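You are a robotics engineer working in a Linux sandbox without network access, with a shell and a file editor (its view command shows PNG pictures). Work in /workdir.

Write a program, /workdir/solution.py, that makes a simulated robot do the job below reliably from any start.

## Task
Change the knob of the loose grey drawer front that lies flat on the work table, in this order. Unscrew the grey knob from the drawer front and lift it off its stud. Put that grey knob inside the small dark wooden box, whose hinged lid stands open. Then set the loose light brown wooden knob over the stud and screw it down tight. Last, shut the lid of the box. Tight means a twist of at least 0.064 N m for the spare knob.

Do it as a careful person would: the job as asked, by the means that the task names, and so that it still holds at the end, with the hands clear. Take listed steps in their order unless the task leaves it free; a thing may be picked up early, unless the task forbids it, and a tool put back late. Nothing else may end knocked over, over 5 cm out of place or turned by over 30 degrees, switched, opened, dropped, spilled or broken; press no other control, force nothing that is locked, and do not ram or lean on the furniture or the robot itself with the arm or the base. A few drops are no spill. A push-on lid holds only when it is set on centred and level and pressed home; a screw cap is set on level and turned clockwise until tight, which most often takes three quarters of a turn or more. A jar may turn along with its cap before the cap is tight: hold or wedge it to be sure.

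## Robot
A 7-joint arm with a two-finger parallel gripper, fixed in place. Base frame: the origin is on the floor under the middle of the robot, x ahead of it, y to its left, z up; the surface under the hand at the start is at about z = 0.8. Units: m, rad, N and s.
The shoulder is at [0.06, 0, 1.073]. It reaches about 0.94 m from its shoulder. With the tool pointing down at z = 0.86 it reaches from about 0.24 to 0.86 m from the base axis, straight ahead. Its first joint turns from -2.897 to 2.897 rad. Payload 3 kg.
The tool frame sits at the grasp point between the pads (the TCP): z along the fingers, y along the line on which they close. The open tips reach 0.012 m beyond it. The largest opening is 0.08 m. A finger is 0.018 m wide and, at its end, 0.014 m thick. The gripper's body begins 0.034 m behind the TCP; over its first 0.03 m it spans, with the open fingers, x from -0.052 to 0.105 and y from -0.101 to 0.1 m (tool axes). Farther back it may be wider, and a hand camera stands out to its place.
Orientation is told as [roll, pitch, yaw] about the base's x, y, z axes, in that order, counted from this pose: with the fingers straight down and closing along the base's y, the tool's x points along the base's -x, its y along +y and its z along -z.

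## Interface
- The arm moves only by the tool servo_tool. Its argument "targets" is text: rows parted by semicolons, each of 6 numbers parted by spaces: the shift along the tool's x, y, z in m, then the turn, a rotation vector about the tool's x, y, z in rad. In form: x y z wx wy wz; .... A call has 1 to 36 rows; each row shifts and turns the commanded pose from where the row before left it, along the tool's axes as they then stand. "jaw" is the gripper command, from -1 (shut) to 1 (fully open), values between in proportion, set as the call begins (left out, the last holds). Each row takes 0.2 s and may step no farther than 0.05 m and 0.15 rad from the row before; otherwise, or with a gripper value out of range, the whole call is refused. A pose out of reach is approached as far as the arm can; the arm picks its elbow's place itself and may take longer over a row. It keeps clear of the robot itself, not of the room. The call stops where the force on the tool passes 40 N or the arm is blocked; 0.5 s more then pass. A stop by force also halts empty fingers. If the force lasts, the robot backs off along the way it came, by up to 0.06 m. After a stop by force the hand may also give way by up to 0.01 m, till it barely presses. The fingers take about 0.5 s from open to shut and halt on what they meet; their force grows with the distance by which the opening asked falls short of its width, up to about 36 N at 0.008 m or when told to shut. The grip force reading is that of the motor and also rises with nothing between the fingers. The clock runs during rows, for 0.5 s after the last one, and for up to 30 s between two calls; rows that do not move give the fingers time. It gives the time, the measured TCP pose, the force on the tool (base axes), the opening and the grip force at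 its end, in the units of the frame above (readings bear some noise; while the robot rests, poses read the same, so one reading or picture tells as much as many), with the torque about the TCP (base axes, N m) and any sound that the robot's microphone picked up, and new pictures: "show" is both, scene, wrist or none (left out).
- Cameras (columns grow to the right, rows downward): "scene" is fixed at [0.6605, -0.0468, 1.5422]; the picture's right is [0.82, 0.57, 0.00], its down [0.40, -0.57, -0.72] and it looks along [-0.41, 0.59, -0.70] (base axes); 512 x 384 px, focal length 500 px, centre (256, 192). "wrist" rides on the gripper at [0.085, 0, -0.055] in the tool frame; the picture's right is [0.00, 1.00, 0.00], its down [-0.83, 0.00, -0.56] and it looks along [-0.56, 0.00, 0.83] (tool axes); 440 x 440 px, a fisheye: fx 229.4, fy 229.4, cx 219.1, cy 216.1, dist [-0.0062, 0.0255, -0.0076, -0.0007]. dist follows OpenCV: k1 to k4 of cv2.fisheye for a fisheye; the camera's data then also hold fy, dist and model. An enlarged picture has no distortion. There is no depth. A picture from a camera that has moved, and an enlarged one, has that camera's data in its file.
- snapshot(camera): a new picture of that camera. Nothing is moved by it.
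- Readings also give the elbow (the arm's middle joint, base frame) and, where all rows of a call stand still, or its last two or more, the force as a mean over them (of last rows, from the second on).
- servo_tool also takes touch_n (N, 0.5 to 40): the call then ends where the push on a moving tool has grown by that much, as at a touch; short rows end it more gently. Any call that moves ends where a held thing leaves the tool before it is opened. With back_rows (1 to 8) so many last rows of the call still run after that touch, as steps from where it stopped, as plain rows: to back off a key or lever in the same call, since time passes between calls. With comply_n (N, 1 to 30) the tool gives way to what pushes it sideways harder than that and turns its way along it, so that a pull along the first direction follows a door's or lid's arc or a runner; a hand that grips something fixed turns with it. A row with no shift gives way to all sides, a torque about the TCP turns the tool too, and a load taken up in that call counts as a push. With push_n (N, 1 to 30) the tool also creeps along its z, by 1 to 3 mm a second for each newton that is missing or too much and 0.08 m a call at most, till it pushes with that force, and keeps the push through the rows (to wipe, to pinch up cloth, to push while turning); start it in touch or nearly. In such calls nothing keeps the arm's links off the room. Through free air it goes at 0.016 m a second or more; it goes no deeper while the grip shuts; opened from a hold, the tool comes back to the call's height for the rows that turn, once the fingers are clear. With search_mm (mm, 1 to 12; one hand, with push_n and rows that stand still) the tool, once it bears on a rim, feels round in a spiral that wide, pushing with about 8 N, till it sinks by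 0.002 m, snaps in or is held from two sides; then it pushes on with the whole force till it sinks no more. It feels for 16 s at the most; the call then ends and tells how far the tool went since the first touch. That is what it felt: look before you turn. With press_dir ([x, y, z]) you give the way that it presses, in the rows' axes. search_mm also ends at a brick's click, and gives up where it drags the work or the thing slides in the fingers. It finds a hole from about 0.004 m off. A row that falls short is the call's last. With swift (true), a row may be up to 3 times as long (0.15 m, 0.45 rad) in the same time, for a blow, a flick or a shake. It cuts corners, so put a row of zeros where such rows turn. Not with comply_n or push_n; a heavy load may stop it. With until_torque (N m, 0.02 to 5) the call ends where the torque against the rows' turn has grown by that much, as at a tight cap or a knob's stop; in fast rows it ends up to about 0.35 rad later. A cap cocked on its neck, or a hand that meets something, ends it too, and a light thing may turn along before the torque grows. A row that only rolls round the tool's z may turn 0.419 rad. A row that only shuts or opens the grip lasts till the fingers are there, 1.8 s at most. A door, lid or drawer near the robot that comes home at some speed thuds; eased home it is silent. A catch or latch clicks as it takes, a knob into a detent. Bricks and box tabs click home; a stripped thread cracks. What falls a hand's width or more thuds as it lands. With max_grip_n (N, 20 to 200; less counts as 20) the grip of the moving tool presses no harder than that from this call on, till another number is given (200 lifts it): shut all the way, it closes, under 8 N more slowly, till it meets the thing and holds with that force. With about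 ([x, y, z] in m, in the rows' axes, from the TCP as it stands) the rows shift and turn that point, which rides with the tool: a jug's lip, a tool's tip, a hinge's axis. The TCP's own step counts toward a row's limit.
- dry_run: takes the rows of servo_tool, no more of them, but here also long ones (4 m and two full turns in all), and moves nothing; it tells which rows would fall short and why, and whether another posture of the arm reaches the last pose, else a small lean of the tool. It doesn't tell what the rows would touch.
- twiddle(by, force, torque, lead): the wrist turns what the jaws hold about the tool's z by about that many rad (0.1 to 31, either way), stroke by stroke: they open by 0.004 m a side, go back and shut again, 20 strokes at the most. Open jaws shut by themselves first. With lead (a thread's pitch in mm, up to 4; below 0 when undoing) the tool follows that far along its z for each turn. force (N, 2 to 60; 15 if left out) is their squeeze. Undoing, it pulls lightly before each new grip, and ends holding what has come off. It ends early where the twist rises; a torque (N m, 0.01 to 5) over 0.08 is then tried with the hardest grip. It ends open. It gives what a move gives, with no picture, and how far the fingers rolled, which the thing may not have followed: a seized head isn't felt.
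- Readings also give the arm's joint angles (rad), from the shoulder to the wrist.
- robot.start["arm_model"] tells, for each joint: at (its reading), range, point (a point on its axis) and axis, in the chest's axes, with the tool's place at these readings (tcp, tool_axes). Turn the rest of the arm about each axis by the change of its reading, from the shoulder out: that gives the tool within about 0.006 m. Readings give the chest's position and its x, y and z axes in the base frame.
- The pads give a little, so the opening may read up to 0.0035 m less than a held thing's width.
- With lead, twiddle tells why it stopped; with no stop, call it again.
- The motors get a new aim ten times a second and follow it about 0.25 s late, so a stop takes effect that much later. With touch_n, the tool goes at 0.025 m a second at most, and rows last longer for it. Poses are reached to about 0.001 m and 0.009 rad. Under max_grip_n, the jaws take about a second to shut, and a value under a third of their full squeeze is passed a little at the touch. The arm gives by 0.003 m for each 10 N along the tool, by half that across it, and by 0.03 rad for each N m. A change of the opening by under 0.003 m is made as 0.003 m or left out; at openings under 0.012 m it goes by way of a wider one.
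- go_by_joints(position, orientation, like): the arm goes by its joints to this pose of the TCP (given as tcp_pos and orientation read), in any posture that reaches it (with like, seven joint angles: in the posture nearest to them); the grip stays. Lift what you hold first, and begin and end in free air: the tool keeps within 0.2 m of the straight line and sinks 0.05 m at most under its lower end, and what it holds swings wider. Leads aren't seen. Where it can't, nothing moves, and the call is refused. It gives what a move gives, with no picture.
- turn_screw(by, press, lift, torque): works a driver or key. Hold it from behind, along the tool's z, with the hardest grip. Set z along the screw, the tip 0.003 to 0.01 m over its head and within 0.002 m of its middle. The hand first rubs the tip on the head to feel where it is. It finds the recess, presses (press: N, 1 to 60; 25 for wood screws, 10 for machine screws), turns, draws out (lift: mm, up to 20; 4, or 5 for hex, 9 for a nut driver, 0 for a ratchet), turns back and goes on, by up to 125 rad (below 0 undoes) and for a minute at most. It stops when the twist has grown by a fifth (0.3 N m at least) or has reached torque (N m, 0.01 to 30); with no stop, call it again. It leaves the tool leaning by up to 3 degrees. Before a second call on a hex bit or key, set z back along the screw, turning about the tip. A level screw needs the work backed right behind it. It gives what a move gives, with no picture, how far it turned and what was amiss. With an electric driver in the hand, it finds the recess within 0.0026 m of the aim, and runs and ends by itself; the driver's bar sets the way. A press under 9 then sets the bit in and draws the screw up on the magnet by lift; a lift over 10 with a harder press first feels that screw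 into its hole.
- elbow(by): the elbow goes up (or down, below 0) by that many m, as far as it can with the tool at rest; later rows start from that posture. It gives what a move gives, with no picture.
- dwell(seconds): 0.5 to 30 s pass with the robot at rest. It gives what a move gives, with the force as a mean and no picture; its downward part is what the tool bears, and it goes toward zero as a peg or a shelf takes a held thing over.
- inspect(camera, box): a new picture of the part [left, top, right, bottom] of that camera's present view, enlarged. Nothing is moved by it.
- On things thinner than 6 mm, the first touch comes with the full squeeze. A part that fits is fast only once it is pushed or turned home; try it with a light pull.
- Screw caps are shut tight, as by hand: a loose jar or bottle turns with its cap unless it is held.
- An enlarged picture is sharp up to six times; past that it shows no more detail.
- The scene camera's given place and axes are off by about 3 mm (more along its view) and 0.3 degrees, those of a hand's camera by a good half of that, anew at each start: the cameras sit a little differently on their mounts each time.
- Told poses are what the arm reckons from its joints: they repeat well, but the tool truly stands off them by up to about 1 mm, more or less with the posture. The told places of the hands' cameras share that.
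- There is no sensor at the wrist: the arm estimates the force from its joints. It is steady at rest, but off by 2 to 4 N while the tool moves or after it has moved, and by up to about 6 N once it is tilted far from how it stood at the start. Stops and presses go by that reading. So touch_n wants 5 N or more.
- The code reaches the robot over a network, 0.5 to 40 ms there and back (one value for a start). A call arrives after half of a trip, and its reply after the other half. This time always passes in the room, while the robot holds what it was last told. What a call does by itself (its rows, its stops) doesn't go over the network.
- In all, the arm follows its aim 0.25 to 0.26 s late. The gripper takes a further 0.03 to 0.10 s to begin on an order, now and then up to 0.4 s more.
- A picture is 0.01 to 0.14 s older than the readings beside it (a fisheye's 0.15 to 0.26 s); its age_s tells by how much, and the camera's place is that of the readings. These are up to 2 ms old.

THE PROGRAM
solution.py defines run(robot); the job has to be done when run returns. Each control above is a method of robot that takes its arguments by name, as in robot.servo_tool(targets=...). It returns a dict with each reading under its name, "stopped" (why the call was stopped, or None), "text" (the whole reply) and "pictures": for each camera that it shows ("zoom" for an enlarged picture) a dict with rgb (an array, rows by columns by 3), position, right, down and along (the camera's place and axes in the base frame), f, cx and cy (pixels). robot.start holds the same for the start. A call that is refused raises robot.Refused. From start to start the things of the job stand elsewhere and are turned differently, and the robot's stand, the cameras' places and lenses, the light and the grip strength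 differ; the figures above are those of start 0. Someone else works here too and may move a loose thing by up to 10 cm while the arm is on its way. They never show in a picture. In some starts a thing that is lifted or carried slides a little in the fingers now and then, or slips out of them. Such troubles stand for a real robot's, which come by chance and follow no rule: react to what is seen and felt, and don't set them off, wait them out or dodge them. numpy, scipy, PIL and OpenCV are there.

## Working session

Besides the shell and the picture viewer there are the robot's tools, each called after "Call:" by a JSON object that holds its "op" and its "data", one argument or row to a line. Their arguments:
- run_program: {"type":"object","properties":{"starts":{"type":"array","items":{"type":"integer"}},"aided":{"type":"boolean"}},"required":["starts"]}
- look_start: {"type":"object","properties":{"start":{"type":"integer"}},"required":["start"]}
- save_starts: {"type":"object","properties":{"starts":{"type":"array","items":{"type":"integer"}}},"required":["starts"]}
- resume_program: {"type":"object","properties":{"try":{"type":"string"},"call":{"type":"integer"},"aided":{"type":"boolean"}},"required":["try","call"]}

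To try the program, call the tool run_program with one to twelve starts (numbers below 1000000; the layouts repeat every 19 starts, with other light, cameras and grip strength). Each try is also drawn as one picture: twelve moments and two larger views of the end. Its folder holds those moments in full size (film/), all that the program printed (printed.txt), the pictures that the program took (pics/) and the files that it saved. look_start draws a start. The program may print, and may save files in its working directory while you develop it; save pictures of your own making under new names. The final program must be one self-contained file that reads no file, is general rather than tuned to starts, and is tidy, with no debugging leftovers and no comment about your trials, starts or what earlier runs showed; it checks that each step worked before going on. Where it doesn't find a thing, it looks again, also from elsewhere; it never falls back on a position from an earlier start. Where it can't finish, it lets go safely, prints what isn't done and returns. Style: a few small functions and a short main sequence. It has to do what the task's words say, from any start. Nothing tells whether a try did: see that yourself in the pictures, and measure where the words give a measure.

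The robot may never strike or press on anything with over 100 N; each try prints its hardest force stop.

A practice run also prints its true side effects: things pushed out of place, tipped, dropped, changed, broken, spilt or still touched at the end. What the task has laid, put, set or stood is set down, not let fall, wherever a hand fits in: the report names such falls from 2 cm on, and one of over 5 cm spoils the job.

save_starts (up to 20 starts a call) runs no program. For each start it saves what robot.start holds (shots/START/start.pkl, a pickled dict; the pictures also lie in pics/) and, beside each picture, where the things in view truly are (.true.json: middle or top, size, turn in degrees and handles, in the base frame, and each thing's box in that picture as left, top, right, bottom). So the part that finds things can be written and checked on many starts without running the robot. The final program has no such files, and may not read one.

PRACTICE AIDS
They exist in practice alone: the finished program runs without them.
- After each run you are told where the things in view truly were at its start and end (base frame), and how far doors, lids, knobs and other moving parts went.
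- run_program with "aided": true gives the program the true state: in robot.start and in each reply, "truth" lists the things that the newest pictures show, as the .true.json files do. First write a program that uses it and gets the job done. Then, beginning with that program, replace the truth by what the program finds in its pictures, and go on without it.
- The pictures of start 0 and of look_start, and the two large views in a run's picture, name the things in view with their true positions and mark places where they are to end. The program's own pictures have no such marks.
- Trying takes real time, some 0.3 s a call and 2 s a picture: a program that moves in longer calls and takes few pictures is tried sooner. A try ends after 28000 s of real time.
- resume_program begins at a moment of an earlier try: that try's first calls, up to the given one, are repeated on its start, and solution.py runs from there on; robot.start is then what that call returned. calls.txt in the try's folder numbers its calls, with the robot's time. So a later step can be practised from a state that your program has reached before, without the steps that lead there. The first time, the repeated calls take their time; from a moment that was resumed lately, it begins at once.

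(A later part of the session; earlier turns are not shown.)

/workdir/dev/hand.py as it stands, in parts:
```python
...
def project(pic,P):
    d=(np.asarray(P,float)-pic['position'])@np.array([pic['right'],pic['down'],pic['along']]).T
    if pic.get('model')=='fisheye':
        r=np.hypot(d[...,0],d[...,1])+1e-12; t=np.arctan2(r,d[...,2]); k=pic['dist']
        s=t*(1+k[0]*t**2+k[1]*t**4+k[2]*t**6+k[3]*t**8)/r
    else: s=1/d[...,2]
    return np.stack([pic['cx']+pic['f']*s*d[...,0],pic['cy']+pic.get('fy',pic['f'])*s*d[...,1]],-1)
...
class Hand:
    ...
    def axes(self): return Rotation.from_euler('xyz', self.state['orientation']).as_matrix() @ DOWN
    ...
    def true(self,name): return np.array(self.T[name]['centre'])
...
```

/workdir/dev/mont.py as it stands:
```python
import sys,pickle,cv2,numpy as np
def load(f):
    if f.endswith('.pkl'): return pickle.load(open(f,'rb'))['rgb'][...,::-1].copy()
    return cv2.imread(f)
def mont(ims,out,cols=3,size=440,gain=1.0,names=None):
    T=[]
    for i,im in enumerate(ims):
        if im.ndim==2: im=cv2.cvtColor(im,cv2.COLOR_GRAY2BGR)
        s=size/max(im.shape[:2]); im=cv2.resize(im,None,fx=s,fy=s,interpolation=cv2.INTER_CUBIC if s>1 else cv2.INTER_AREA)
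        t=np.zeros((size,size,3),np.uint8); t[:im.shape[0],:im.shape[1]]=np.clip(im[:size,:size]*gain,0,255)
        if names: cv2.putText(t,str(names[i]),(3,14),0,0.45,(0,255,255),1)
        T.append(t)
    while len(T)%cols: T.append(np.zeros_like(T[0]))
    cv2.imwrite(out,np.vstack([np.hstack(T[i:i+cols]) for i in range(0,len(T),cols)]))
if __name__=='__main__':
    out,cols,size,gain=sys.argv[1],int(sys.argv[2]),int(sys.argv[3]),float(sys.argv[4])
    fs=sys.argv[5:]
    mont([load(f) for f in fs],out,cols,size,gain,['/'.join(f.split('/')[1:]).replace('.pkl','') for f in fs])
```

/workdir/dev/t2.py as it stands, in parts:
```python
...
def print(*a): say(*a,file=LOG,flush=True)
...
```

View /workdir/pics/m.png

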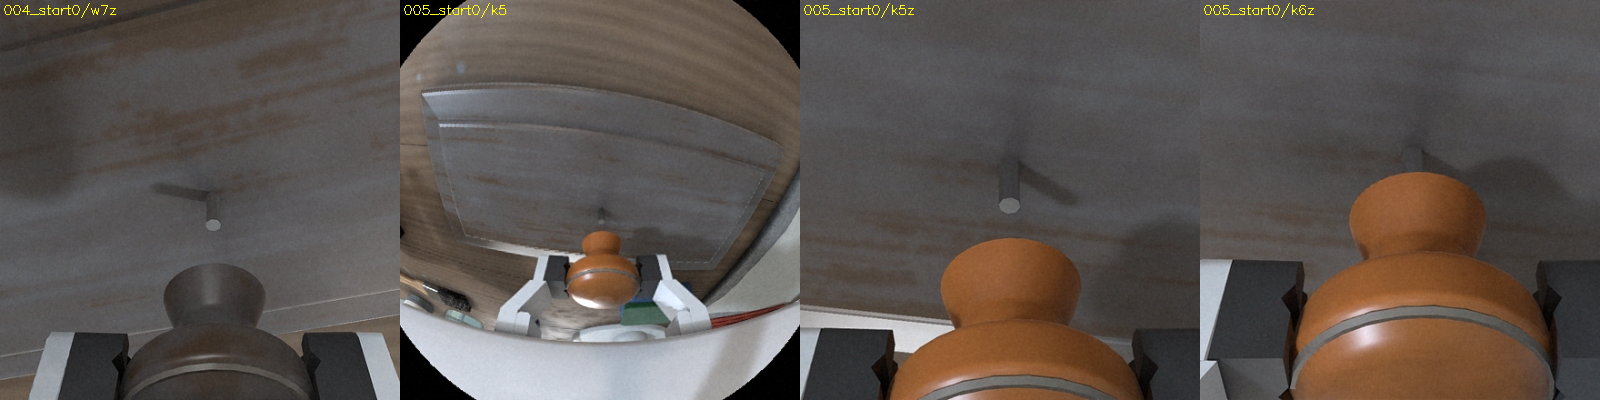

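```bash
mkdir -p /workdir/src && cd /workdir && cat > src/a_head.py <<'E'
"""Swap the knob of a loose drawer front, stow the old knob in a box and shut the box."""
from typing import NamedTuple

import cv2
import numpy as np
from scipy import ndimage
from scipy.spatial.transform import Rotation

UP = np.array([0.0, 0.0, 1.0])
SHOULDER = np.array([0.06, 0.0, 1.073])
TABLE = 0.8
PANEL = TABLE + 0.027       # top of the drawer front
STUD_TIP = TABLE + 0.039
RIM = 0.075                 # height of the box without its lid
LID_OPEN = np.radians(100)
STEM = 0.026                # from a knob's foot to the middle of its head
PITCH = 0.0007 / (2 * np.pi)


class Trouble(Exception):
    """A step cannot be finished."""


# Geometry

class Pose(NamedTuple):
    place: np.ndarray
    axes: np.ndarray = np.eye(3)

    def apply(self, points):
        return self.place + np.asarray(points) @ self.axes.T

    def local(self, points):
        return (points - self.place) @ self.axes

    def nudged(self, step):
        """Shifted by step[:3] and turned by step[3:], both in base axes."""
        return Pose(self.place + step[:3], Rotation.from_rotvec(step[3:]).as_matrix() @ self.axes)


def unit(vector):
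    return vector / np.linalg.norm(vector)


def heading(angle):
    return np.array([np.cos(angle), np.sin(angle), 0.0])


def direction(vector):
    return np.arctan2(vector[1], vector[0])


def wrap(angle, about=0.0):
    return (angle - about + np.pi) % (2 * np.pi) - np.pi + about


def turned(yaw, tip=0.0):
    """Axes whose z is tipped from the vertical towards the heading yaw."""
    return Rotation.from_euler('yz', [tip, yaw]).as_matrix()


def lattice(*ticks):
    return np.stack(np.meshgrid(*ticks, indexing='ij'), -1).reshape(-1, len(ticks))


def lathe(*profile):
    """Points on a turned part, from (radius, height) pairs in mm."""
    return np.array([r * heading(a) + h * UP for r, h in profile
                     for a in np.arange(36) * np.pi / 18]) / 1000


def on_lid(points, angle):
    """Box coordinates of points given from the hinge of a lid that is open by angle."""
    return Pose(np.array([-0.051, 0, RIM]), turned(0, -angle)).apply(points)


def box_shape(angle):
    return [lattice((-0.05, 0.05), (-0.075, 0.075), (0, RIM)),
            on_lid(lattice((0.001, 0.102), (-0.075, 0.075), (0.001, 0.013)), angle),
            on_lid(lattice((0.102, 0.118), (-0.015, 0.015), (0.0045, 0.009)), angle)]


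# A shape is a list of convex parts. A knob's origin is the middle of its head,
# and the box's x points from its hinge to its front.
KNOB = [part - STEM * UP for part in (
    lathe((11.5, 0), (8.1, 9.5)), lathe((8.1, 9.5), (9, 14.5)),
    lathe((9, 14.5), (17.5, 21.2), (18.2, 26.4), (18, 28.9), (15.2, 32.2), (13.7, 33.3), (5, 35)))]
FRONT = [np.vstack([lattice((-0.1425, 0.1425), (-0.0755, 0.0755), (0, 0.02)),
                    lattice((-0.12, 0.12), (-0.053, 0.053), (PANEL - TABLE,))])]
STUD = [lathe((2, 0))]
OPEN_BOX, SHUT_BOX = box_shape(LID_OPEN), box_shape(0)


E
cat > src/b_see.py <<'E'
# Seeing

def camera_axes(pic):
    return np.array([pic['right'], pic['down'], pic['along']])


def project(pic, points):
    seen = (points - pic['position']) @ camera_axes(pic).T
    if pic.get('model') == 'fisheye':
        aside = np.linalg.norm(seen[..., :2], axis=-1) + 1e-12
        angle = np.arctan2(aside, seen[..., 2])
        scale = angle * np.polyval([*pic['dist'][::-1], 1], angle ** 2) / aside
    else:
        scale = 1 / np.maximum(seen[..., 2], 1e-6)
    focal = pic['f'], pic.get('fy', pic['f'])
    return seen[..., :2] * scale[..., None] * focal + (pic['cx'], pic['cy'])


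def rays(view, pixels):
    flat = (pixels - (view['cx'], view['cy'])) / view['f']
    return flat @ camera_axes(view)[:2] + view['along']


def sample(image, pixels):
    """The image at rows of pixels, NaN outside it."""
    return cv2.remap(image, pixels.astype(np.float32), None, cv2.INTER_LINEAR,
                     borderMode=cv2.BORDER_CONSTANT, borderValue=(np.nan,) * 4)


def blur(image, sigma):
    return cv2.GaussianBlur(image, (0, 0), sigma)


def tones(pic):
    """Lightness, warmth and tint on a log scale, NaN outside a fisheye's circle."""
    mix = np.float32([[1 / 3, 1 / 3, 1 / 3], [1, 0, -1], [0.5, -1, 0.5]])
    image = np.log(pic['rgb'].astype(np.float32) + 8) @ mix.T
    if pic.get('model') == 'fisheye':
        v, u = np.indices(image.shape[:2])
        image[np.hypot(u - pic['cx'], v - pic['cy']) > 1.04 * pic['f']] = np.nan
    return image


def ramp(value, zero, one):
    return np.clip((value - zero) / (one - zero), 0, 1)


def grey(light, warm, tint):
    return (ramp(warm, 0.03, -0.17) * ramp(warm, -0.6, -0.4) * ramp(abs(light), 1.0, 0.7)
            * ramp(abs(tint), 0.14, 0.07))


def dark(light, warm, tint):
    return ramp(light, -0.2, -0.7) * ramp(warm, -0.6, -0.4)


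def brown(light, warm, tint):
    return ramp(warm, 0.1, 0.35)


def likeness(view, colour):
    return np.nan_to_num(colour(*np.moveaxis(view['tones'], 2, 0))).astype(np.float32)


def crop(pic, centre, radius, grain):
    """An undistorted view of all within radius of centre, with pixels of the size grain."""
    along, half = unit(centre - pic['position']), int(radius / grain)
    right = unit(np.cross(pic['down'], along))
    view = dict(position=pic['position'], right=right, down=np.cross(along, right), along=along,
                f=np.linalg.norm(centre - pic['position']) / grain, cx=half, cy=half)
    pixels = np.indices((2 * half + 1,) * 2).T
    source = blur(pic['tones'], max(0.5, 0.5 * pic['f'] / view['f']))
    view['tones'] = sample(source, project(pic, pic['position'] + rays(view, pixels)))
    return view


def silhouette(view, shape, pose):
    mask = np.zeros(view['tones'].shape[:2], np.uint8)
    for part in shape:
        corners = np.int32(16 * project(view, pose.apply(part)).clip(-1e4, 1e4))
        cv2.fillConvexPoly(mask, cv2.convexHull(corners), 1, shift=4)
    return mask.astype(np.float32)


def edge_field(image):
    """Edge directions as doubled angles, scaled by the squared slope."""
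    image = np.atleast_3d(blur(image, 0.7))
    dy, dx = np.nan_to_num(np.gradient(image, axis=(0, 1)))
    return np.dstack([(dx * dx - dy * dy).sum(2), (2 * dx * dy).sum(2)])


def evidence(view, colour):
    """Per pixel, how well it has the colour and which way an edge runs through it."""
    field = edge_field(view['tones'])
    field /= np.linalg.norm(field, axis=2, keepdims=True) + 0.02 ** 2
    return np.dstack([likeness(view, colour), field])


def template(mask):
    """Weights that score evidence as 1 for a thing of this silhouette and as 0 for none."""
    band = cv2.dilate(mask, np.ones((9, 9))) - mask
    field = edge_field(mask)
    return np.dstack([mask / mask.sum() - band / band.sum(),
                      field / np.linalg.norm(field, axis=2).sum()]) / 2


def extent(shape):
    """The middle of a shape and the radius that holds it."""
    points = np.vstack(shape)
    middle = (points.min(0) + points.max(0)) / 2
    return middle, np.linalg.norm(points - middle, axis=1).max()


def outline(view, shape, pose):
    """Points on the shape that form its outline in a view, and the outline's normals."""
    hulls, points, normals = [], [], []
    for part in map(pose.apply, shape):
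        pixels = project(view, part)
        ring = cv2.convexHull(pixels.astype(np.float32), returnPoints=False)[:, 0]
        ring = np.r_[ring, ring[0]]
        sides = np.diff(pixels[ring], axis=0)
        run = np.r_[0, np.linalg.norm(sides, axis=1).cumsum()]
        outward = sides[:, ::-1] * (1, -1) / np.diff(run)[:, None]
        hulls.append((outward, (outward * pixels[ring[1:]]).sum(1)))
        stops = np.arange(1, run[-1], 3)
        points.append(np.stack([np.interp(stops, run, axis) for axis in part[ring].T], 1))
        normals.append(outward[np.searchsorted(run, stops) - 1])
    points, normals = np.vstack(points), np.vstack(normals)
    covering = sum((project(view, points) @ n.T - offsets).max(1) < 0.5 for n, offsets in hulls)
    return points[covering == 1], normals[covering == 1]


def edge_votes(view, shape, pose, steps):
    """A function that rates mixes of the steps by how well they lay the outline on edges."""
    points, normals = outline(view, shape, pose)
    pixels = project(view, points)
    moved = [project(view, pose.nudged(step / 100).apply(pose.local(points))) for step in steps]
    gain = 100 * ((np.array(moved) - pixels) * normals).sum(2)
    reach = int(np.abs(gain).max()) + 4
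    across = np.arange(-reach, reach + 0.1, 0.5)
    lines = sample(view['tones'], pixels[:, None] + across[:, None] * normals[:, None])
    slopes = np.nan_to_num(lines[:, 4:] - lines[:, :-4]) * np.float32([1, 2, 2])
    strength = np.linalg.norm(cv2.blur(slopes, (1, 3)), axis=2)
    strength /= cv2.dilate(strength, np.ones((1, 17))) + 0.08

    def rate(mixes):
        index = np.rint(2 * (mixes @ gain + reach) - 2).astype(int).clip(0, strength.shape[1] - 1)
        return strength[np.arange(len(points)), index].mean(1)
    return rate


def refine(pic, shape, pose, steps, detail=90):
    """Fit the outline to the picture's edges, moving the pose by up to each of the steps."""
    middle, radius = extent(shape)
    steps, rng = np.array(steps), np.random.default_rng(0)
    view = crop(pic, pose.apply(middle), 1.2 * radius + np.abs(steps[:, :3]).max(), radius / detail)
    for scale in (1, 0.4, 0.15):
        rate = edge_votes(view, shape, pose, steps * scale)
        best = rng.uniform(-1, 1, (3000, len(steps)))
        for _ in range(6):
            best = best[np.argsort(-rate(best))[:30]]
            best = np.vstack([best, (best + best.std(0) * rng.normal(0, 0.5, (20, *best.shape)))
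                              .reshape(-1, len(steps)).clip(-1, 1)])
        pose = pose.nudged(scale * best[0] @ steps)
    return pose


def sliding(shift, turn=0.0):
    """Steps for a thing that stays level."""
    return np.diag([shift, shift, 0, 0, 0, turn])[[0, 1, 5] if turn else [0, 1]]


def agreement(pic, shape, colour, pose):
    middle, radius = extent(shape)
    view = crop(pic, pose.apply(middle), 1.4 * radius, radius / 30)
    return float((evidence(view, colour) * template(silhouette(view, shape, pose))).sum())


def candidates(pic, shape, colour, stances, spots, cell=0.05):
    """For each spot, the best match within cell of it among the stances: (score, pose)."""
    middle, radius = extent(shape)
    grain = max(radius / 30, 0.0012)
    margin = int(1.3 * cell / grain)
    for spot in spots:
        centre = spot + stances[0].apply(middle * UP)
        if np.isnan(sample(pic['tones'], project(pic, centre[None, None]))).any():
            continue
        view = crop(pic, centre, 1.4 * radius + 1.3 * cell, grain)
        seen = evidence(view, colour)
        if seen[..., 0].sum() < 0.8 * (radius / grain) ** 2:
            continue
        matches = []
        for stance in stances:
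            pose = Pose(stance.place + spot, stance.axes)
            weights = template(silhouette(view, shape, pose)[margin:-margin, margin:-margin])
            _, score, _, corner = cv2.minMaxLoc(cv2.matchTemplate(seen, weights, cv2.TM_CCORR))
            start = pose.apply(middle)
            ray = rays(view, project(view, start) + corner - margin)
            end = view['position'] + ray * (start - view['position'])[2] / ray[2]
            matches.append((score, Pose(pose.place + end - start, pose.axes)))
        yield max(matches, key=lambda match: match[0])


E
cat > dev/off.py <<'E'
import sys,pickle,json,time,glob,warnings
sys.path.insert(0,'/workdir/dev')
for f in ('a_head','b_see'): exec(open(f'/workdir/src/{f}.py').read())
from mont import mont
np.set_printoptions(precision=2,suppress=True,linewidth=200)
L=lambda f: pickle.load(open(f,'rb'))
def table_tone(pic,b):
    P=np.array([SHOULDER*[1,1,0]+r*heading(b+a)+TABLE*UP for r,a in lattice(np.linspace(.4,.7,20),np.linspace(-.6,.6,40))])
    return np.nanmedian(sample(blur(tones(pic),1.5),project(pic,P[None]))[0],0)
def start(s):
    d=L(f'/workdir/shots/{s}/start.pkl'); b=direction(np.array(d['tcp_pos'])-SHOULDER)
    ref={c:table_tone(d['pictures'][c],b) for c in('scene','wrist')}
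    T={}
    for c in ref:
        d['pictures'][c]['tones']=tones(d['pictures'][c])-ref[c]
        T.update({t['name']:t for t in json.load(open(f'/workdir/shots/{s}/pics/000_{c}.true.json'))['things']})
    return d,ref,T
def truth(T):
    o={}
    if 'spare drawer front' in T: t=T['spare drawer front']; o['front']=Pose(np.r_[t['centre'][:2],.8],turned(np.radians(t['yaw'])))
    if 'keepsake box' in T and 'keepsake box lid' in T:
        t=T['keepsake box']; y=np.radians(t['yaw']+90); B=np.r_[t['centre'][:2],.8]
        if heading(y)@(B-T['keepsake box lid']['pivot'])<0: y+=np.pi
        o['box']=Pose(B,turned(y))
    for k,n in(('spare','spare knob'),('old','wooden knob')):
        if n in T: o[k]=Pose(np.array(T[n]['centre'])+.0085*UP)
    return o
def draw(pic,items,k=1,gain=1.3):
    im=cv2.resize(np.clip(pic['rgb'][...,::-1]*gain,0,255).astype(np.uint8),None,fx=k,fy=k,interpolation=cv2.INTER_CUBIC)
    for shape,pose,c in items:
        m,r=extent(shape); v=crop(pic,pose.apply(m),r*1.3,r/60)
        for u,w in project(pic,outline(v,shape,pose)[0]): cv2.circle(im,(int((u+.5)*k),int((w+.5)*k)),0 if k==1 else 1,c,-1)
    return im
E
cat > dev/o1.py <<'E'
from off import *
ims=[]
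for s in range(19):
    d,ref,T=start(s); tr=truth(T); print(s,ref['scene'],ref['wrist'])
for s in (1,4,9,13):
    d,ref,T=start(s)
    for c in('scene','wrist'):
        p=d['pictures'][c]; q=dict(p,tones=blur(p['tones'],1))
        ims+=[draw(p,[]),np.uint8(255*np.dstack([likeness(q,f) for f in(grey,dark,brown)]))]
mont(ims,'pics/m.png',4,400)
E
python3 dev/o1.py
```

```text
0 [ 4.36  0.26 -0.02] [4.26 0.23 0.  ]
1 [ 4.29  0.19 -0.03] [ 4.39  0.07 -0.  ]
2 [ 4.38  0.29 -0.01] [ 4.2   0.31 -0.01]
3 [ 4.28  0.22 -0.04] [ 4.1   0.19 -0.04]
4 [ 4.2   0.26 -0.05] [ 4.14  0.33 -0.06]
5 [ 4.12  0.21 -0.01] [ 4.09  0.18 -0.01]
6 [ 4.47  0.18 -0.01] [ 4.35  0.22 -0.03]
7 [4.28 0.11 0.01] [4.17 0.17 0.  ]
8 [ 4.25  0.16 -0.02] [ 4.18  0.15 -0.01]
9 [ 4.73  0.08 -0.02] [ 4.33  0.24 -0.  ]
10 [4.62 0.16 0.  ] [ 4.59  0.21 -0.02]
11 [ 4.18  0.23 -0.04] [ 4.12  0.21 -0.03]
12 [ 4.25  0.29 -0.  ] [ 4.35  0.3  -0.  ]
13 [ 4.38  0.18 -0.01] [4.25 0.17 0.  ]
14 [ 4.58  0.11 -0.01] [ 4.16  0.21 -0.01]
15 [ 4.37  0.23 -0.01] [ 4.22  0.21 -0.  ]
16 [ 4.43  0.25 -0.01] [ 4.22  0.24 -0.01]
17 [ 4.29  0.23 -0.04] [ 4.24  0.2  -0.03]
18 [ 4.3   0.22 -0.01] [ 4.33  0.19 -0.02]
```

View /workdir/pics/m.png

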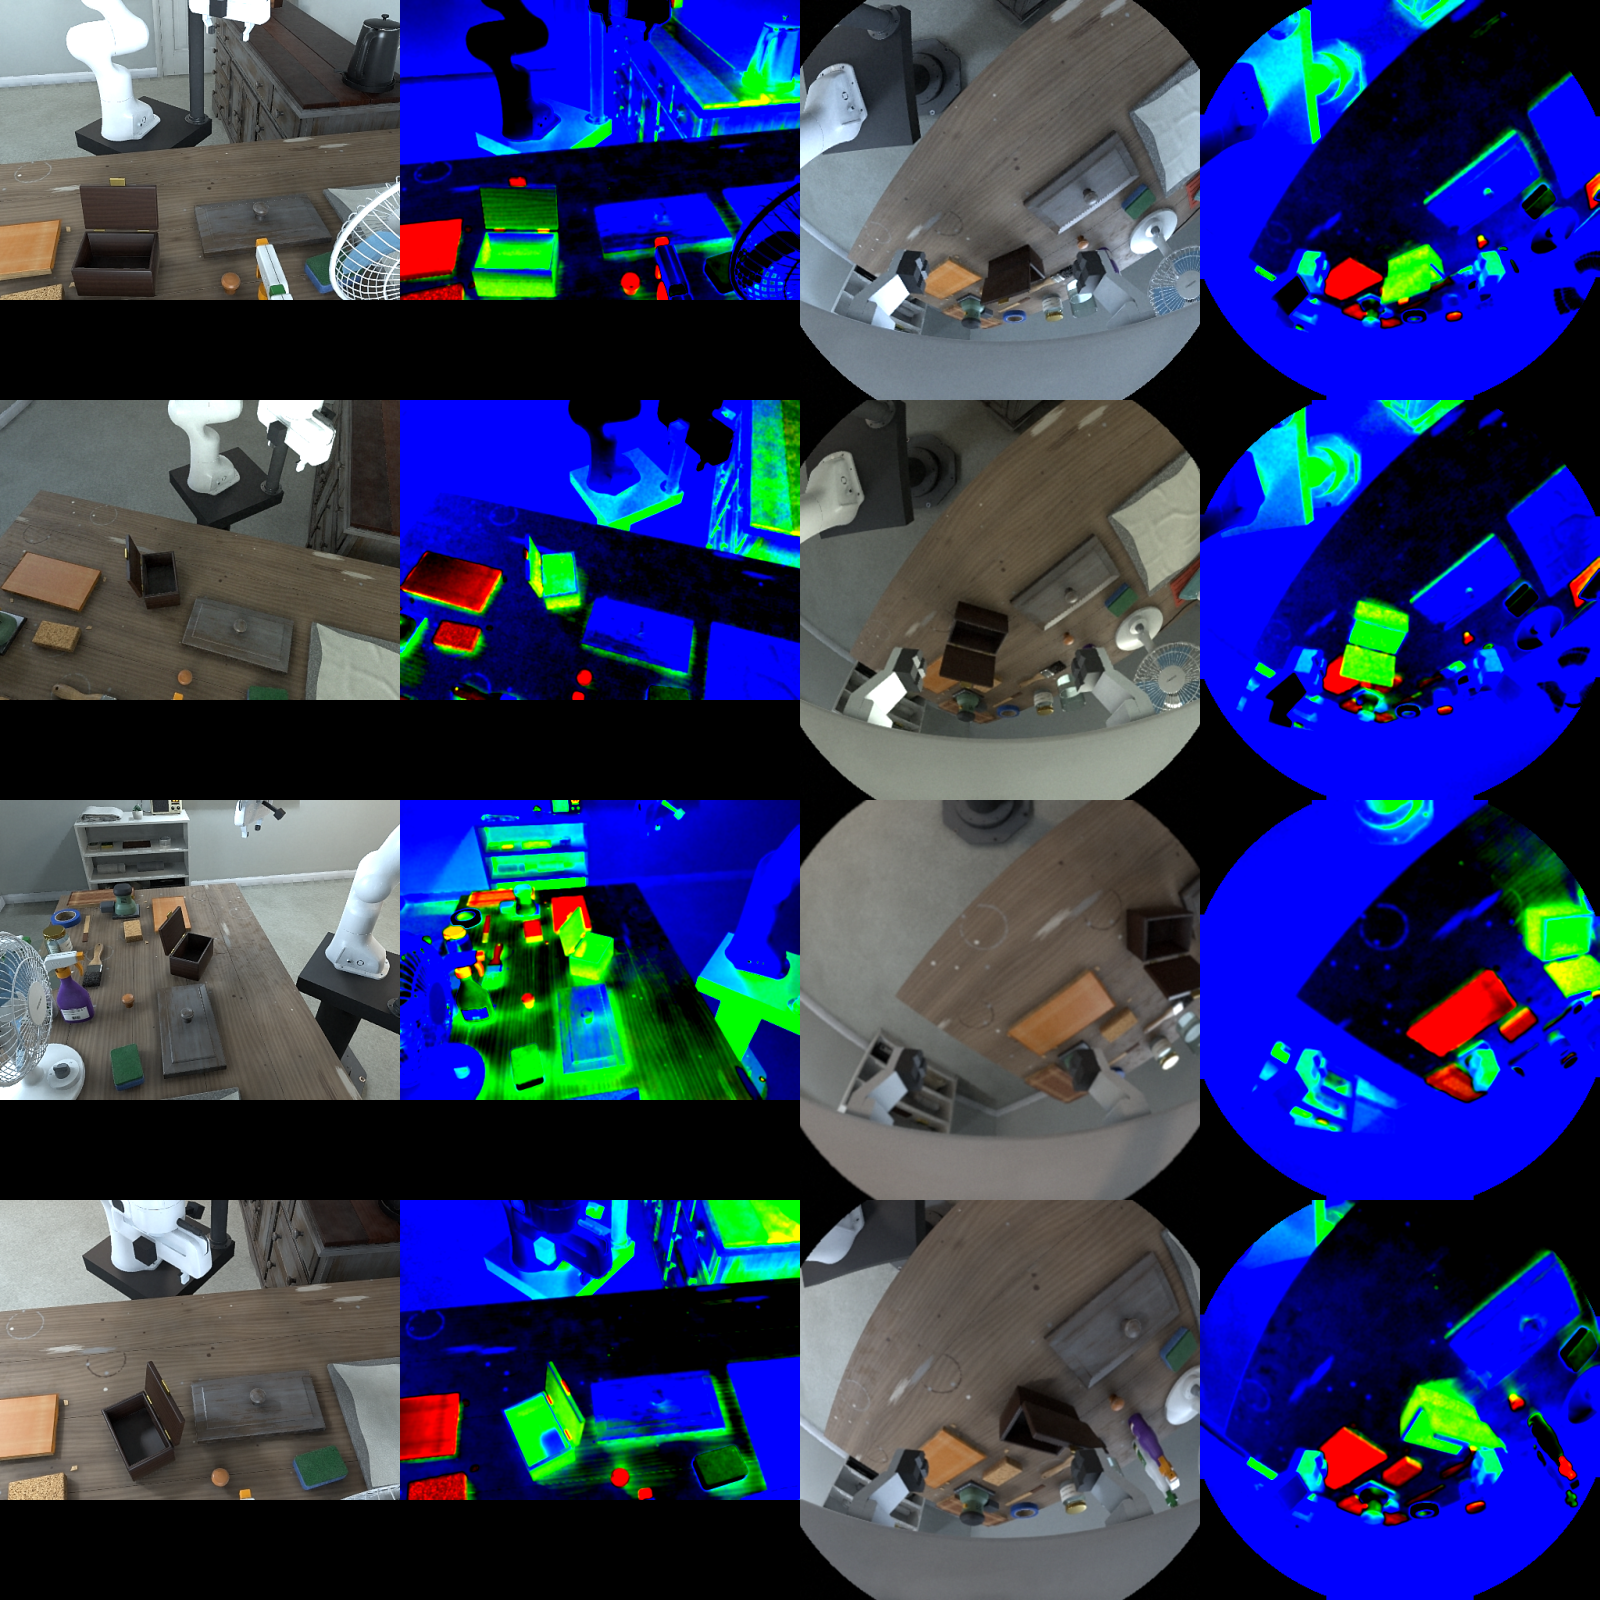

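```bash
cd /workdir && python3 - <<'E'
s=open('src/b_see.py').read()
a=s.index('def ramp('); b=s.index('def crop(')
s=s[:a]+s[b:]
s=s.replace("""    return np.dstack([likeness(view, colour), field])""","""    against = view['tones'] - np.nanmedian(view['tones'], (0, 1))
    likeness = np.nan_to_num(against @ colour / (colour @ colour)).clip(-0.4, 1)
    return np.dstack([likeness, field]).astype(np.float32)""")
s=s.replace("if seen[..., 0].sum() < 0.8 * (radius / grain) ** 2:","if (seen[..., 0] > 0.5).sum() < 0.5 * (radius / grain) ** 2:")
open('src/b_see.py','w').write(s)
s=open('src/a_head.py').read()
s=s.replace("OPEN_BOX, SHUT_BOX = box_shape(LID_OPEN), box_shape(0)\n","""OPEN_BOX, SHUT_BOX = box_shape(LID_OPEN), box_shape(0)

# How things differ from the table in lightness, warmth and tint.
GREY, DARK, BROWN = np.array([[0, -0.2, 0], [-0.7, 0, 0], [0, 0.35, 0]])
""")
open('src/a_head.py','w').write(s)
E
cat > dev/o2.py <<'E'
from off import *
warnings.simplefilter('ignore')
K={'front':(FRONT,GREY,[Pose(np.zeros(3),turned(a)) for a in np.radians(np.arange(0,180,6))],sliding(.012,.08)),
   'box':(OPEN_BOX,DARK,[Pose(np.zeros(3),turned(a)) for a in np.radians(np.arange(0,360,10))],sliding(.012,.12)),
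   'spare':(KNOB,BROWN,[Pose(STEM*UP)],sliding(.004))}
G=lattice(np.arange(-1,1,.1),np.arange(-1,1,.1),[TABLE]); r=np.linalg.norm((G-SHOULDER)[:,:2],axis=1); G=G[(r>.3)&(r<.92)]
def test(name,pic,tr):
    out=[];items=[]
    for k,(shape,col,st,steps) in K.items():
        t=time.time(); c=sorted(candidates(pic,shape,col,st,G),key=lambda m:-m[0])[:6]
        c=[refine(pic,shape,p,steps) for _,p in c]; c=sorted([(agreement(pic,shape,col,p),p) for p in c],key=lambda m:-m[0])
        if not c: out.append(k+' none'); continue
        sc,p=c[0]; oth=max([0]+[a for a,q in c if np.linalg.norm(q.place-p.place)>.03 or k=='box' and q.axes[:,0]@p.axes[:,0]<.95])
        e=''
        if k in tr:
            dy=wrap(direction(p.axes[:,0])-direction(tr[k].axes[:,0])); dy=wrap(2*dy)/2 if k=='front' else dy
            d=np.linalg.norm(p.place-tr[k].place)*1000; e=f'{d:5.1f}mm {np.degrees(dy):6.1f}'+(' BAD' if d>15 or abs(dy)>.1 else '    ')
        out.append(f'{k} {sc:.2f}/{oth:.2f} {e:17} {time.time()-t:.1f}s'); items.append((shape,p,(0,255,0)))
    print(name,' | '.join(out),flush=True); return draw(pic,items)
if __name__=='__main__':
    cam=sys.argv[1]; ims=[]
    for s in range(19):
        d,ref,T=start(s); ims.append(test(f'{s:2d}',d['pictures'][cam],truth(T)))
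    mont(ims,f'pics/m_{cam}.png',5,380)
E
export OMP_NUM_THREADS=1; (python3 dev/o2.py scene > /tmp/a.txt &  python3 dev/o2.py wrist > /tmp/b.txt; wait); cat /tmp/a.txt; echo; cat /tmp/b.txt
```

```text
 0 front 0.63/0.53   3.0mm   -0.1     4.9s | box 0.79/0.43   4.0mm    0.4     6.2s | spare 0.36/0.28                   0.7s
 1 front 0.63/0.51   9.3mm    0.2     7.2s | box 0.64/0.49  16.4mm    0.7 BAD 9.5s | spare 0.82/0.33                   1.0s
 2 front 0.63/0.40  14.6mm   -0.2     6.4s | box 0.68/0.34   4.6mm    1.1     10.0s | spare 0.80/0.40                   1.1s
 3 front 0.66/0.37   9.5mm   -0.2     4.2s | box 0.77/0.47   4.0mm    1.4     6.3s | spare 0.73/0.36                   0.7s
 4 front 0.80/0.51   9.4mm   -0.1     6.6s | box 0.71/0.42   8.2mm    1.2     7.4s | spare 0.78/0.37                   1.2s
 5 front 0.77/0.30   6.0mm    0.1     4.2s | box 0.76/0.41   4.4mm    0.5     5.0s | spare 0.74/0.28                   0.6s
 6 front 0.67/0.46   8.1mm    0.4     4.6s | box 0.70/0.47   7.8mm   -0.8     6.8s | spare 0.72/0.29                   0.7s
 7 front 0.79/0.50   9.4mm    0.4     4.9s | box 0.79/0.50  15.8mm    1.4 BAD 8.6s | spare 0.71/0.33                   0.8s
 8 front 0.76/0.37   5.6mm   -0.3     5.0s | box 0.75/0.35   5.4mm    0.2     5.9s | spare 0.74/0.28                   0.7s
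 9 front 0.75/0.45   4.3mm   -0.2     7.1s | box 0.86/0.45   4.0mm    0.9     6.7s | spare 0.73/0.30                   1.0s
10 front 0.78/0.51  12.0mm   -0.8     5.6s | box 0.75/0.45   9.4mm   -0.5     11.0s | spare 0.71/0.45                   1.4s
11 front 0.68/0.48   8.0mm    0.2     8.2s | box 0.76/0.38   3.4mm    1.4     9.5s | spare 0.83/0.31                   1.1s
12 front 0.70/0.43  11.5mm    0.0     5.0s | box 0.69/0.50   4.9mm    0.1     5.7s | spare 0.69/0.38                   0.7s
13 front 0.73/0.48  11.3mm   -0.3     4.6s | box 0.80/0.46   2.6mm   -1.5     5.1s | spare 0.80/0.31   4.7mm    0.0     0.6s
14 front 0.80/0.48   3.7mm    0.8     6.6s | box 0.70/0.50   2.2mm    0.9     6.1s | spare 0.79/0.26                   0.9s
15 front 0.78/0.37   6.2mm    0.2     3.5s | box 0.77/0.41  10.0mm   -0.4     4.6s | spare 0.67/0.33   8.8mm    0.0     0.5s
16 front 0.67/0.44   4.2mm    0.2     3.6s | box 0.73/0.53   5.1mm   -0.2     5.7s | spare 0.71/0.34                   0.6s
17 front 0.70/0.38   7.1mm    0.7     5.6s | box 0.73/0.48   4.3mm    1.3     9.5s | spare 0.39/0.37                   1.2s
18 front 0.78/0.34   9.1mm   -0.5     4.8s | box 0.80/0.44   5.4mm   -1.0     6.8s | spare 0.82/0.27                   1.0s

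 0 front 0.80/0.50   1.1mm   -0.1     5.3s | box 0.76/0.69   2.2mm   -0.2     7.1s | spare 0.66/0.46                   0.9s
 1 front 0.76/0.52   2.5mm   -0.1     5.1s | box 0.77/0.41   4.8mm   -0.0     6.9s | spare 0.64/0.42                   0.9s
 2 front 0.42/0.40 669.3mm   72.8 BAD 3.3s | box 0.70/0.59   7.1mm   -0.1     4.7s | spare 0.55/0.32                   0.8s
 3 front 0.56/0.43   7.3mm   -0.1     4.5s | box 0.82/0.51   5.0mm    0.1     5.4s | spare 0.66/0.30                   0.8s
 4 front 0.79/0.46   2.1mm   -0.1     4.6s | box 0.79/0.65   7.0mm    1.3     7.0s | spare 0.60/0.29                   0.9s
 5 front 0.77/0.47   2.4mm   -0.1     4.5s | box 0.67/0.56   3.1mm   -0.8     6.3s | spare 0.68/0.29                   0.8s
 6 front 0.76/0.51   3.5mm   -0.1     5.5s | box 0.83/0.00   6.5mm   -2.5     8.2s | spare 0.34/0.28                   1.0s
 7 front 0.70/0.42   9.0mm   -0.3     4.6s | box 0.76/0.44   4.0mm   -0.1     4.3s | spare 0.63/0.36                   0.7s
 8 front 0.74/0.46   2.0mm   -0.3     6.1s | box 0.79/0.37   0.9mm   -3.2     7.1s | spare 0.61/0.31                   0.9s
 9 front 0.37/0.30 684.7mm   80.7 BAD 3.8s | box 0.65/0.47  11.1mm   -0.3     4.6s | spare 0.37/0.36                   0.7s
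10 front 0.36/0.36 664.8mm   80.6 BAD 3.3s | box 0.57/0.43   9.4mm    0.8     4.8s | spare 0.59/0.38                   0.7s
11 front 0.74/0.43   3.3mm   -0.0     6.0s | box 0.70/0.54   6.2mm   -1.9     7.3s | spare 0.54/0.35                   0.9s
12 front 0.74/0.57   4.0mm   -0.2     5.0s | box 0.80/0.47   1.0mm   -0.6     7.0s | spare 0.60/0.35                   0.9s
13 front 0.65/0.46   3.3mm    0.6     4.7s | box 0.66/0.49   3.2mm   -0.8     5.1s | spare 0.70/0.27   3.3mm    0.0     0.7s
14 front 0.38/0.29 610.6mm   -5.0 BAD 2.9s | box 0.69/0.55  10.4mm   -0.1     4.7s | spare 0.38/0.21                   0.7s
15 front 0.61/0.51   2.2mm   -0.8     3.9s | box 0.67/0.56   5.1mm   -0.0     4.9s | spare 0.70/0.40   2.5mm    0.0     0.6s
16 front 0.54/0.41   3.3mm    0.2     3.8s | box 0.74/0.50   7.7mm   -0.6     4.6s | spare 0.67/0.36                   0.7s
17 front 0.80/0.45   1.8mm    0.1     5.4s | box 0.59/0.56  21.6mm  -20.5 BAD 6.3s | spare 0.62/0.30                   0.9s
18 front 0.63/0.43   8.2mm   -1.9     3.4s | box 0.79/0.34   4.9mm    3.0     5.5s | spare 0.71/0.25                   0.7s
```

```bash
cd /workdir && cat > dev/o3.py <<'E'
from off import *
B={1:(-3.3,.1,-.2),5:(-.8,.55,-1.6),18:(.2,.2,3)}
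def P(s,k):
    p=L(f'/workdir/runs/010_start{s}/{k}.pkl'); p['tones']=tones(p)
    if k[-1]!='s' and k[0]!='s': p['position']=p['position']-p['axes']@B[s]/1000
    return p
if __name__=='__main__':
    ims=[]
    for s,k in[(1,'g1'),(18,'k0'),(5,'k5'),(1,'l1'),(5,'k0'),(18,'l4')]:
        p=P(s,k); tr=truth(p['truth']); ims.append(draw(p,[(FRONT,tr['front'],(0,255,0)),(SHUT_BOX if k=='l4' else OPEN_BOX,tr['box'],(0,255,0))],2,1.6)[:680,100:])
    cv2.imwrite('pics/m.png',np.vstack([np.hstack(ims[i:i+2]) for i in(0,2,4)]))
E
python3 dev/o3.py
```

```text
(no output)
```

View /workdir/pics/m.png

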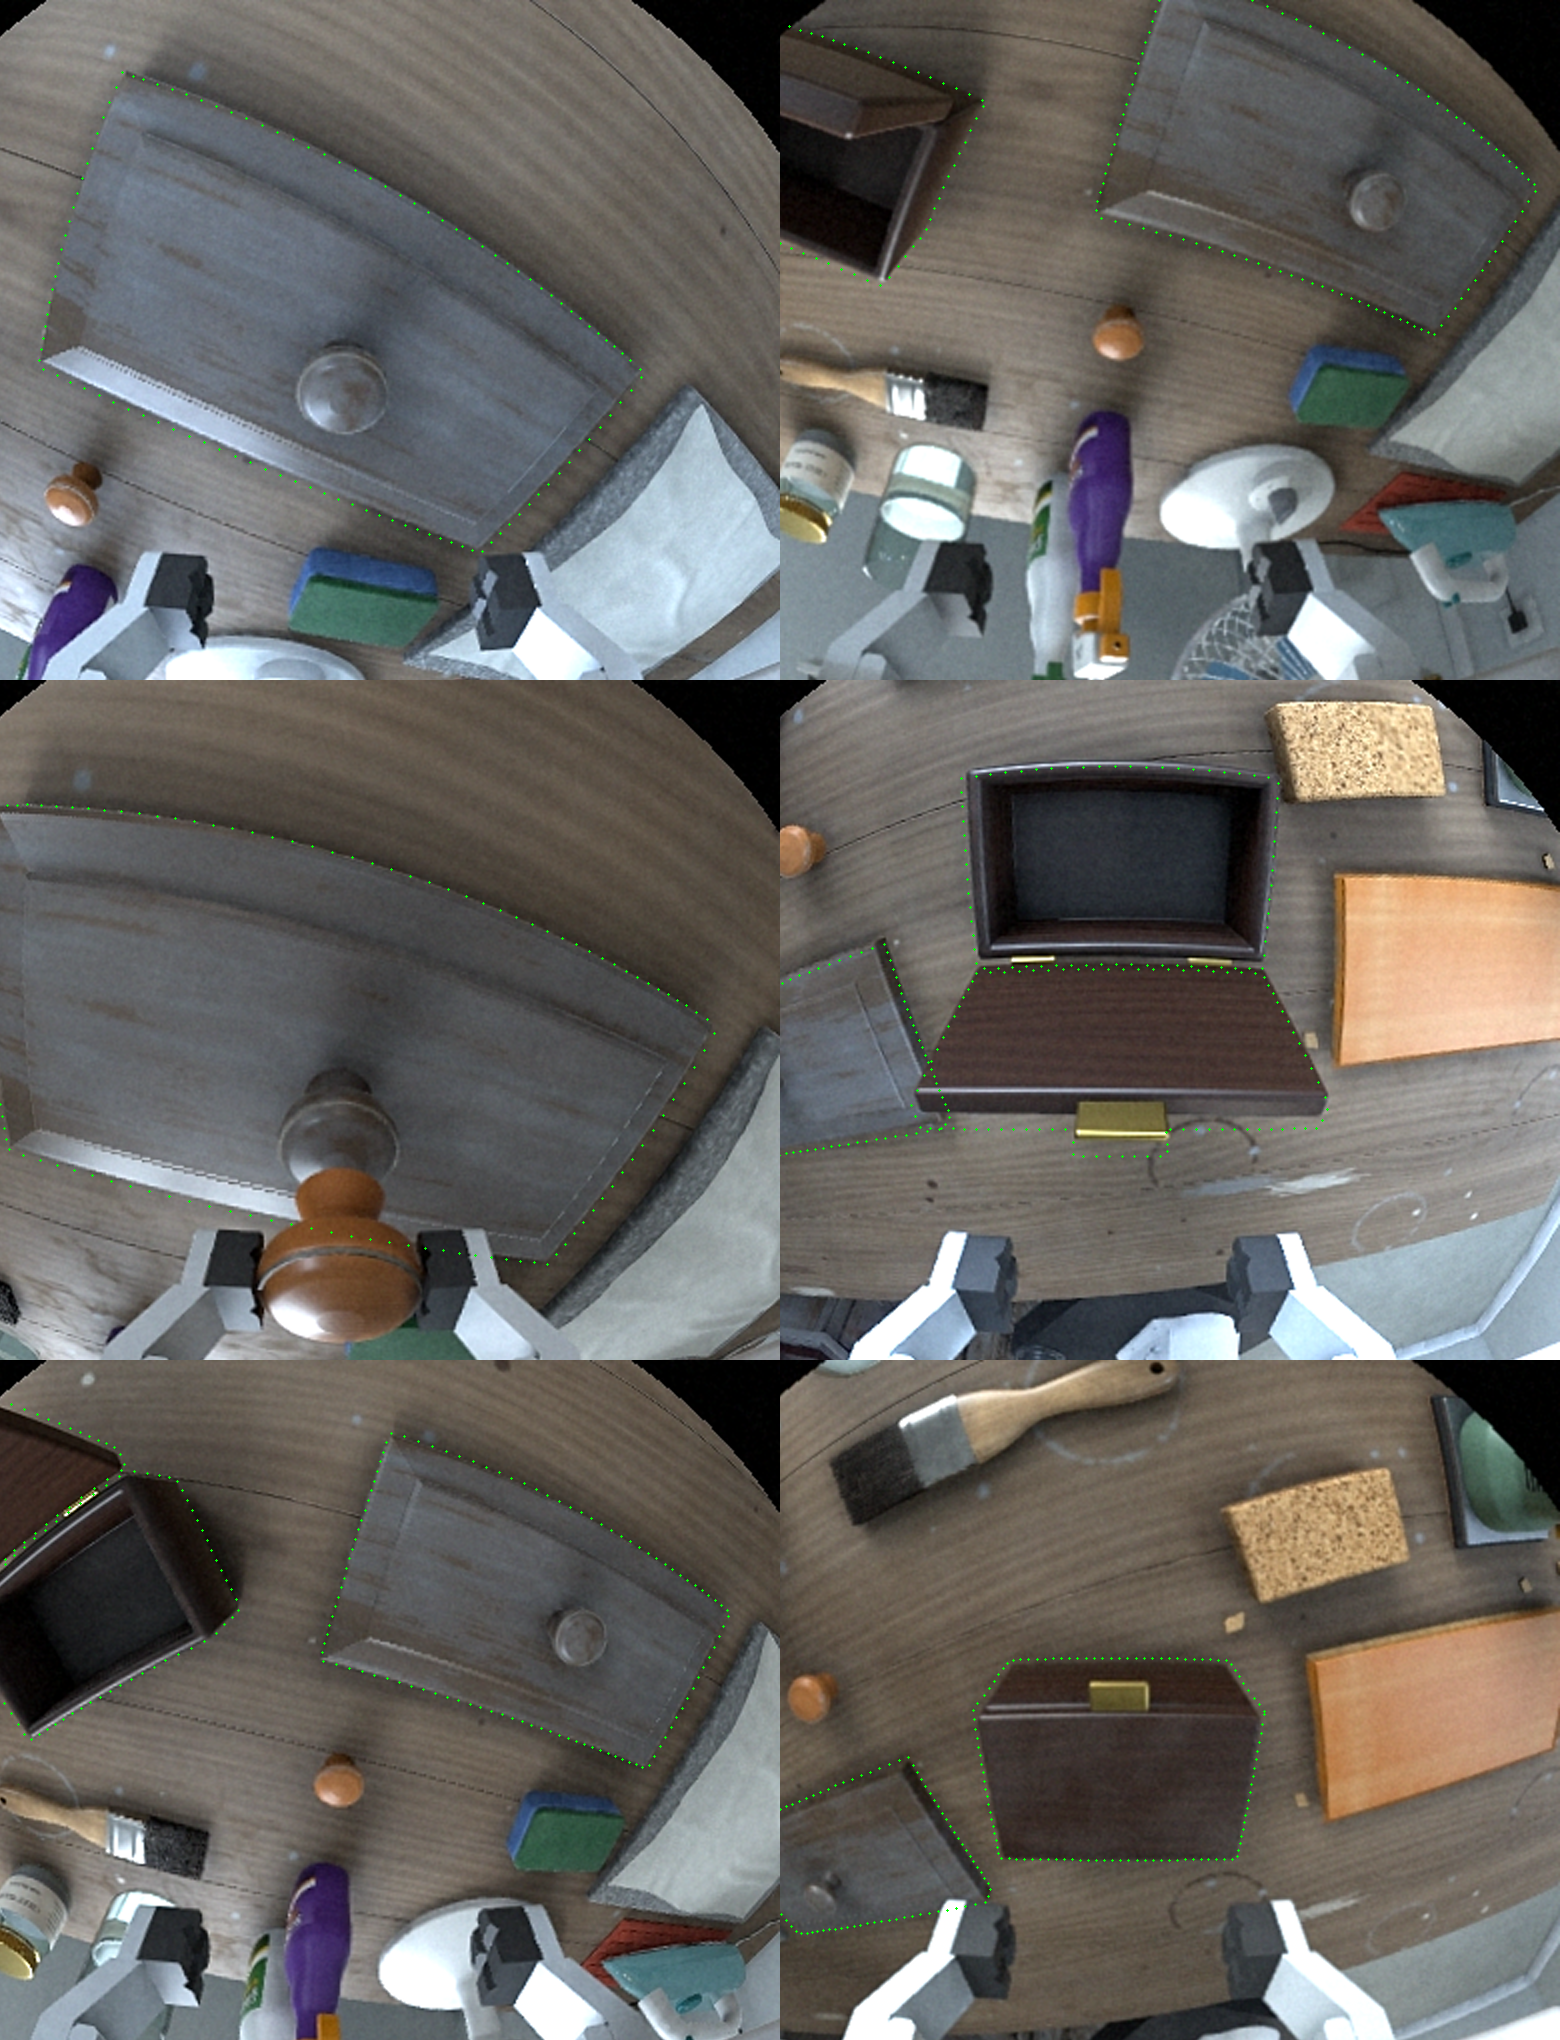

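```bash
cd /workdir && cat > dev/o4.py <<'E'
from o3 import *
from scipy.optimize import minimize
R=[]
for s in range(19):
    d,ref,T=start(s); b=truth(T)['box']; l=T['keepsake box lid']; H=Pose(np.array([-0.051,0,RIM]),turned(0,-LID_OPEN))
    R.append(np.r_[b.local(np.array(l['pivot'])),H.local(b.local(np.array(l['centre']))),H.local(b.local(np.array(l['handles'][0])))])
print(np.mean(R,0)*1000)
def front(q): return [np.vstack([lattice((-q[0],q[0]),(-q[1],q[1]),(0,q[2])),lattice((-.12,.12),(-.053,.053),(.027,))])]
def box(q): return [lattice((-q[0],q[0]),(-q[1],q[1]),(0,q[2])),on_lid(lattice((.001,q[3]),(-q[1],q[1]),(q[4],q[5])),LID_OPEN),on_lid(lattice((q[3],q[6]),(-.015,.015),(q[7],q[8])),LID_OPEN)]
for kind,fn,q,ks in[('front',front,np.array([.1425,.0755,.018]),'g1 g2 k0 k5 k6 w0'),('box',box,np.array([.05,.075,.075,.102,0,.012,.118,.003,.008]),'l1 b1 k0 w0 b2')]:
    D=[]
    for s in B:
        for k in ks.split():
            p=P(s,k); pose=truth(p['truth'])[kind]; m,r=extent(fn(q)); D.append([f'{s}/{k}',p,pose,crop(p,pose.apply(m),r*1.3,r/110),pose])
    for it in range(2):
        for d in D: d[2]=refine(d[1],fn(q),d[4],sliding(.006,.03))
        def cost(x): return -sum(edge_votes(v,fn(q+x/1000),pose,sliding(.0005))(np.zeros((1,2)))[0] for _,p,pose,v,_ in D)/len(D)
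        x=np.zeros(len(q))
        for i in range(len(q)):
            g=np.arange(-3,3.1,.5); c=[cost(x+np.eye(len(q))[i]*v) for v in g]; x[i]=g[np.argmin(c)]
        q=q+x/1000; print(kind,q*1000,cost(0*x))
    for n,p,pose,v,t in D: print(n,(pose.place-t.place)[:2]*1000,t.local(pose.place)[:2]*1000,end=' | ')
    print()
E
python3 dev/o4.py
```

```text
[-50.92  -0.11  75.    51.86  -0.06   6.17 110.73  -0.17   6.01]
front [142.5  75.5  17.5] -0.59173787
front [142.5  75.5  17. ] -0.5949541
1/g1 [-0.25 -1.09] [-0.59  0.95] | 1/g2 [-0.05 -1.32] [-0.9   0.97] | 1/k0 [-0.71  1.87] [ 1.83 -0.82] | 1/k5 [-0.72 -0.9 ] [-0.13  1.14] | 1/k6 [-1.59  0.77] [1.67 0.58] | 1/w0 [ 1.14 -0.01] [-0.81 -0.79] | 5/g1 [ 0.62 -0.21] [-0.58 -0.29] | 5/g2 [ 0.7  -0.19] [-0.63 -0.37] | 5/k0 [-0.03  1.19] [ 0.86 -0.82] | 5/k5 [-0.06  0.21] [ 0.2  -0.11] | 5/k6 [-0.75  2.18] [ 2.07 -1.02] | 5/w0 [1.16 0.9 ] [-0.19 -1.45] | 18/g1 [-0.47 -1.11] [-0.45  1.12] | 18/g2 [-0.48 -0.87] [-0.28  0.96] | 18/k0 [-1.53 -0.3 ] [0.87 1.3 ] | 18/k5 [-0.41  0.21] [0.44 0.14] | 18/k6 [-3.54  3.32] [4.86 0.16] | 18/w0 [ 0.61 -2.93] [-2.5   1.64] | 
box [ 49.5  74.5  72.  101.   -0.5  12.  115.    3.5   6. ] -0.5071572
box [ 49.5  74.   72.   99.   -0.5   9.5 114.    5.5   6. ] -0.55421335
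1/l1 [ 1.05 -0.41] [ 0.62 -0.93] | 1/b1 [2.21 0.9 ] [ 2.33 -0.53] | 1/k0 [-1.15 -3.39] [-2.88 -2.12] | 1/w0 [ 0.74 -1.72] [-0.38 -1.84] | 1/b2 [1.54 1.33] [2.03 0.21] | 5/l1 [0.42 5.35] [5.36 0.24] | 5/b1 [0.36 3.63] [3.64 0.09] | 5/k0 [ 1.37 -0.57] [-0.39 -1.43] | 5/w0 [-0.6  -3.85] [-3.9   0.13] | 5/b2 [1.01 3.33] [ 3.42 -0.6 ] | 18/l1 [-4.84 -1.46] [-4.97  0.9 ] | 18/b1 [-3.43 -0.97] [-3.5  0.7] | 18/k0 [ 0.55 -1.35] [-0.12 -1.46] | 18/w0 [ 1.3 -2.7] [-0.06 -3.  ] | 18/b2 [-2.79 -0.69] [-2.8   0.65] | 
```

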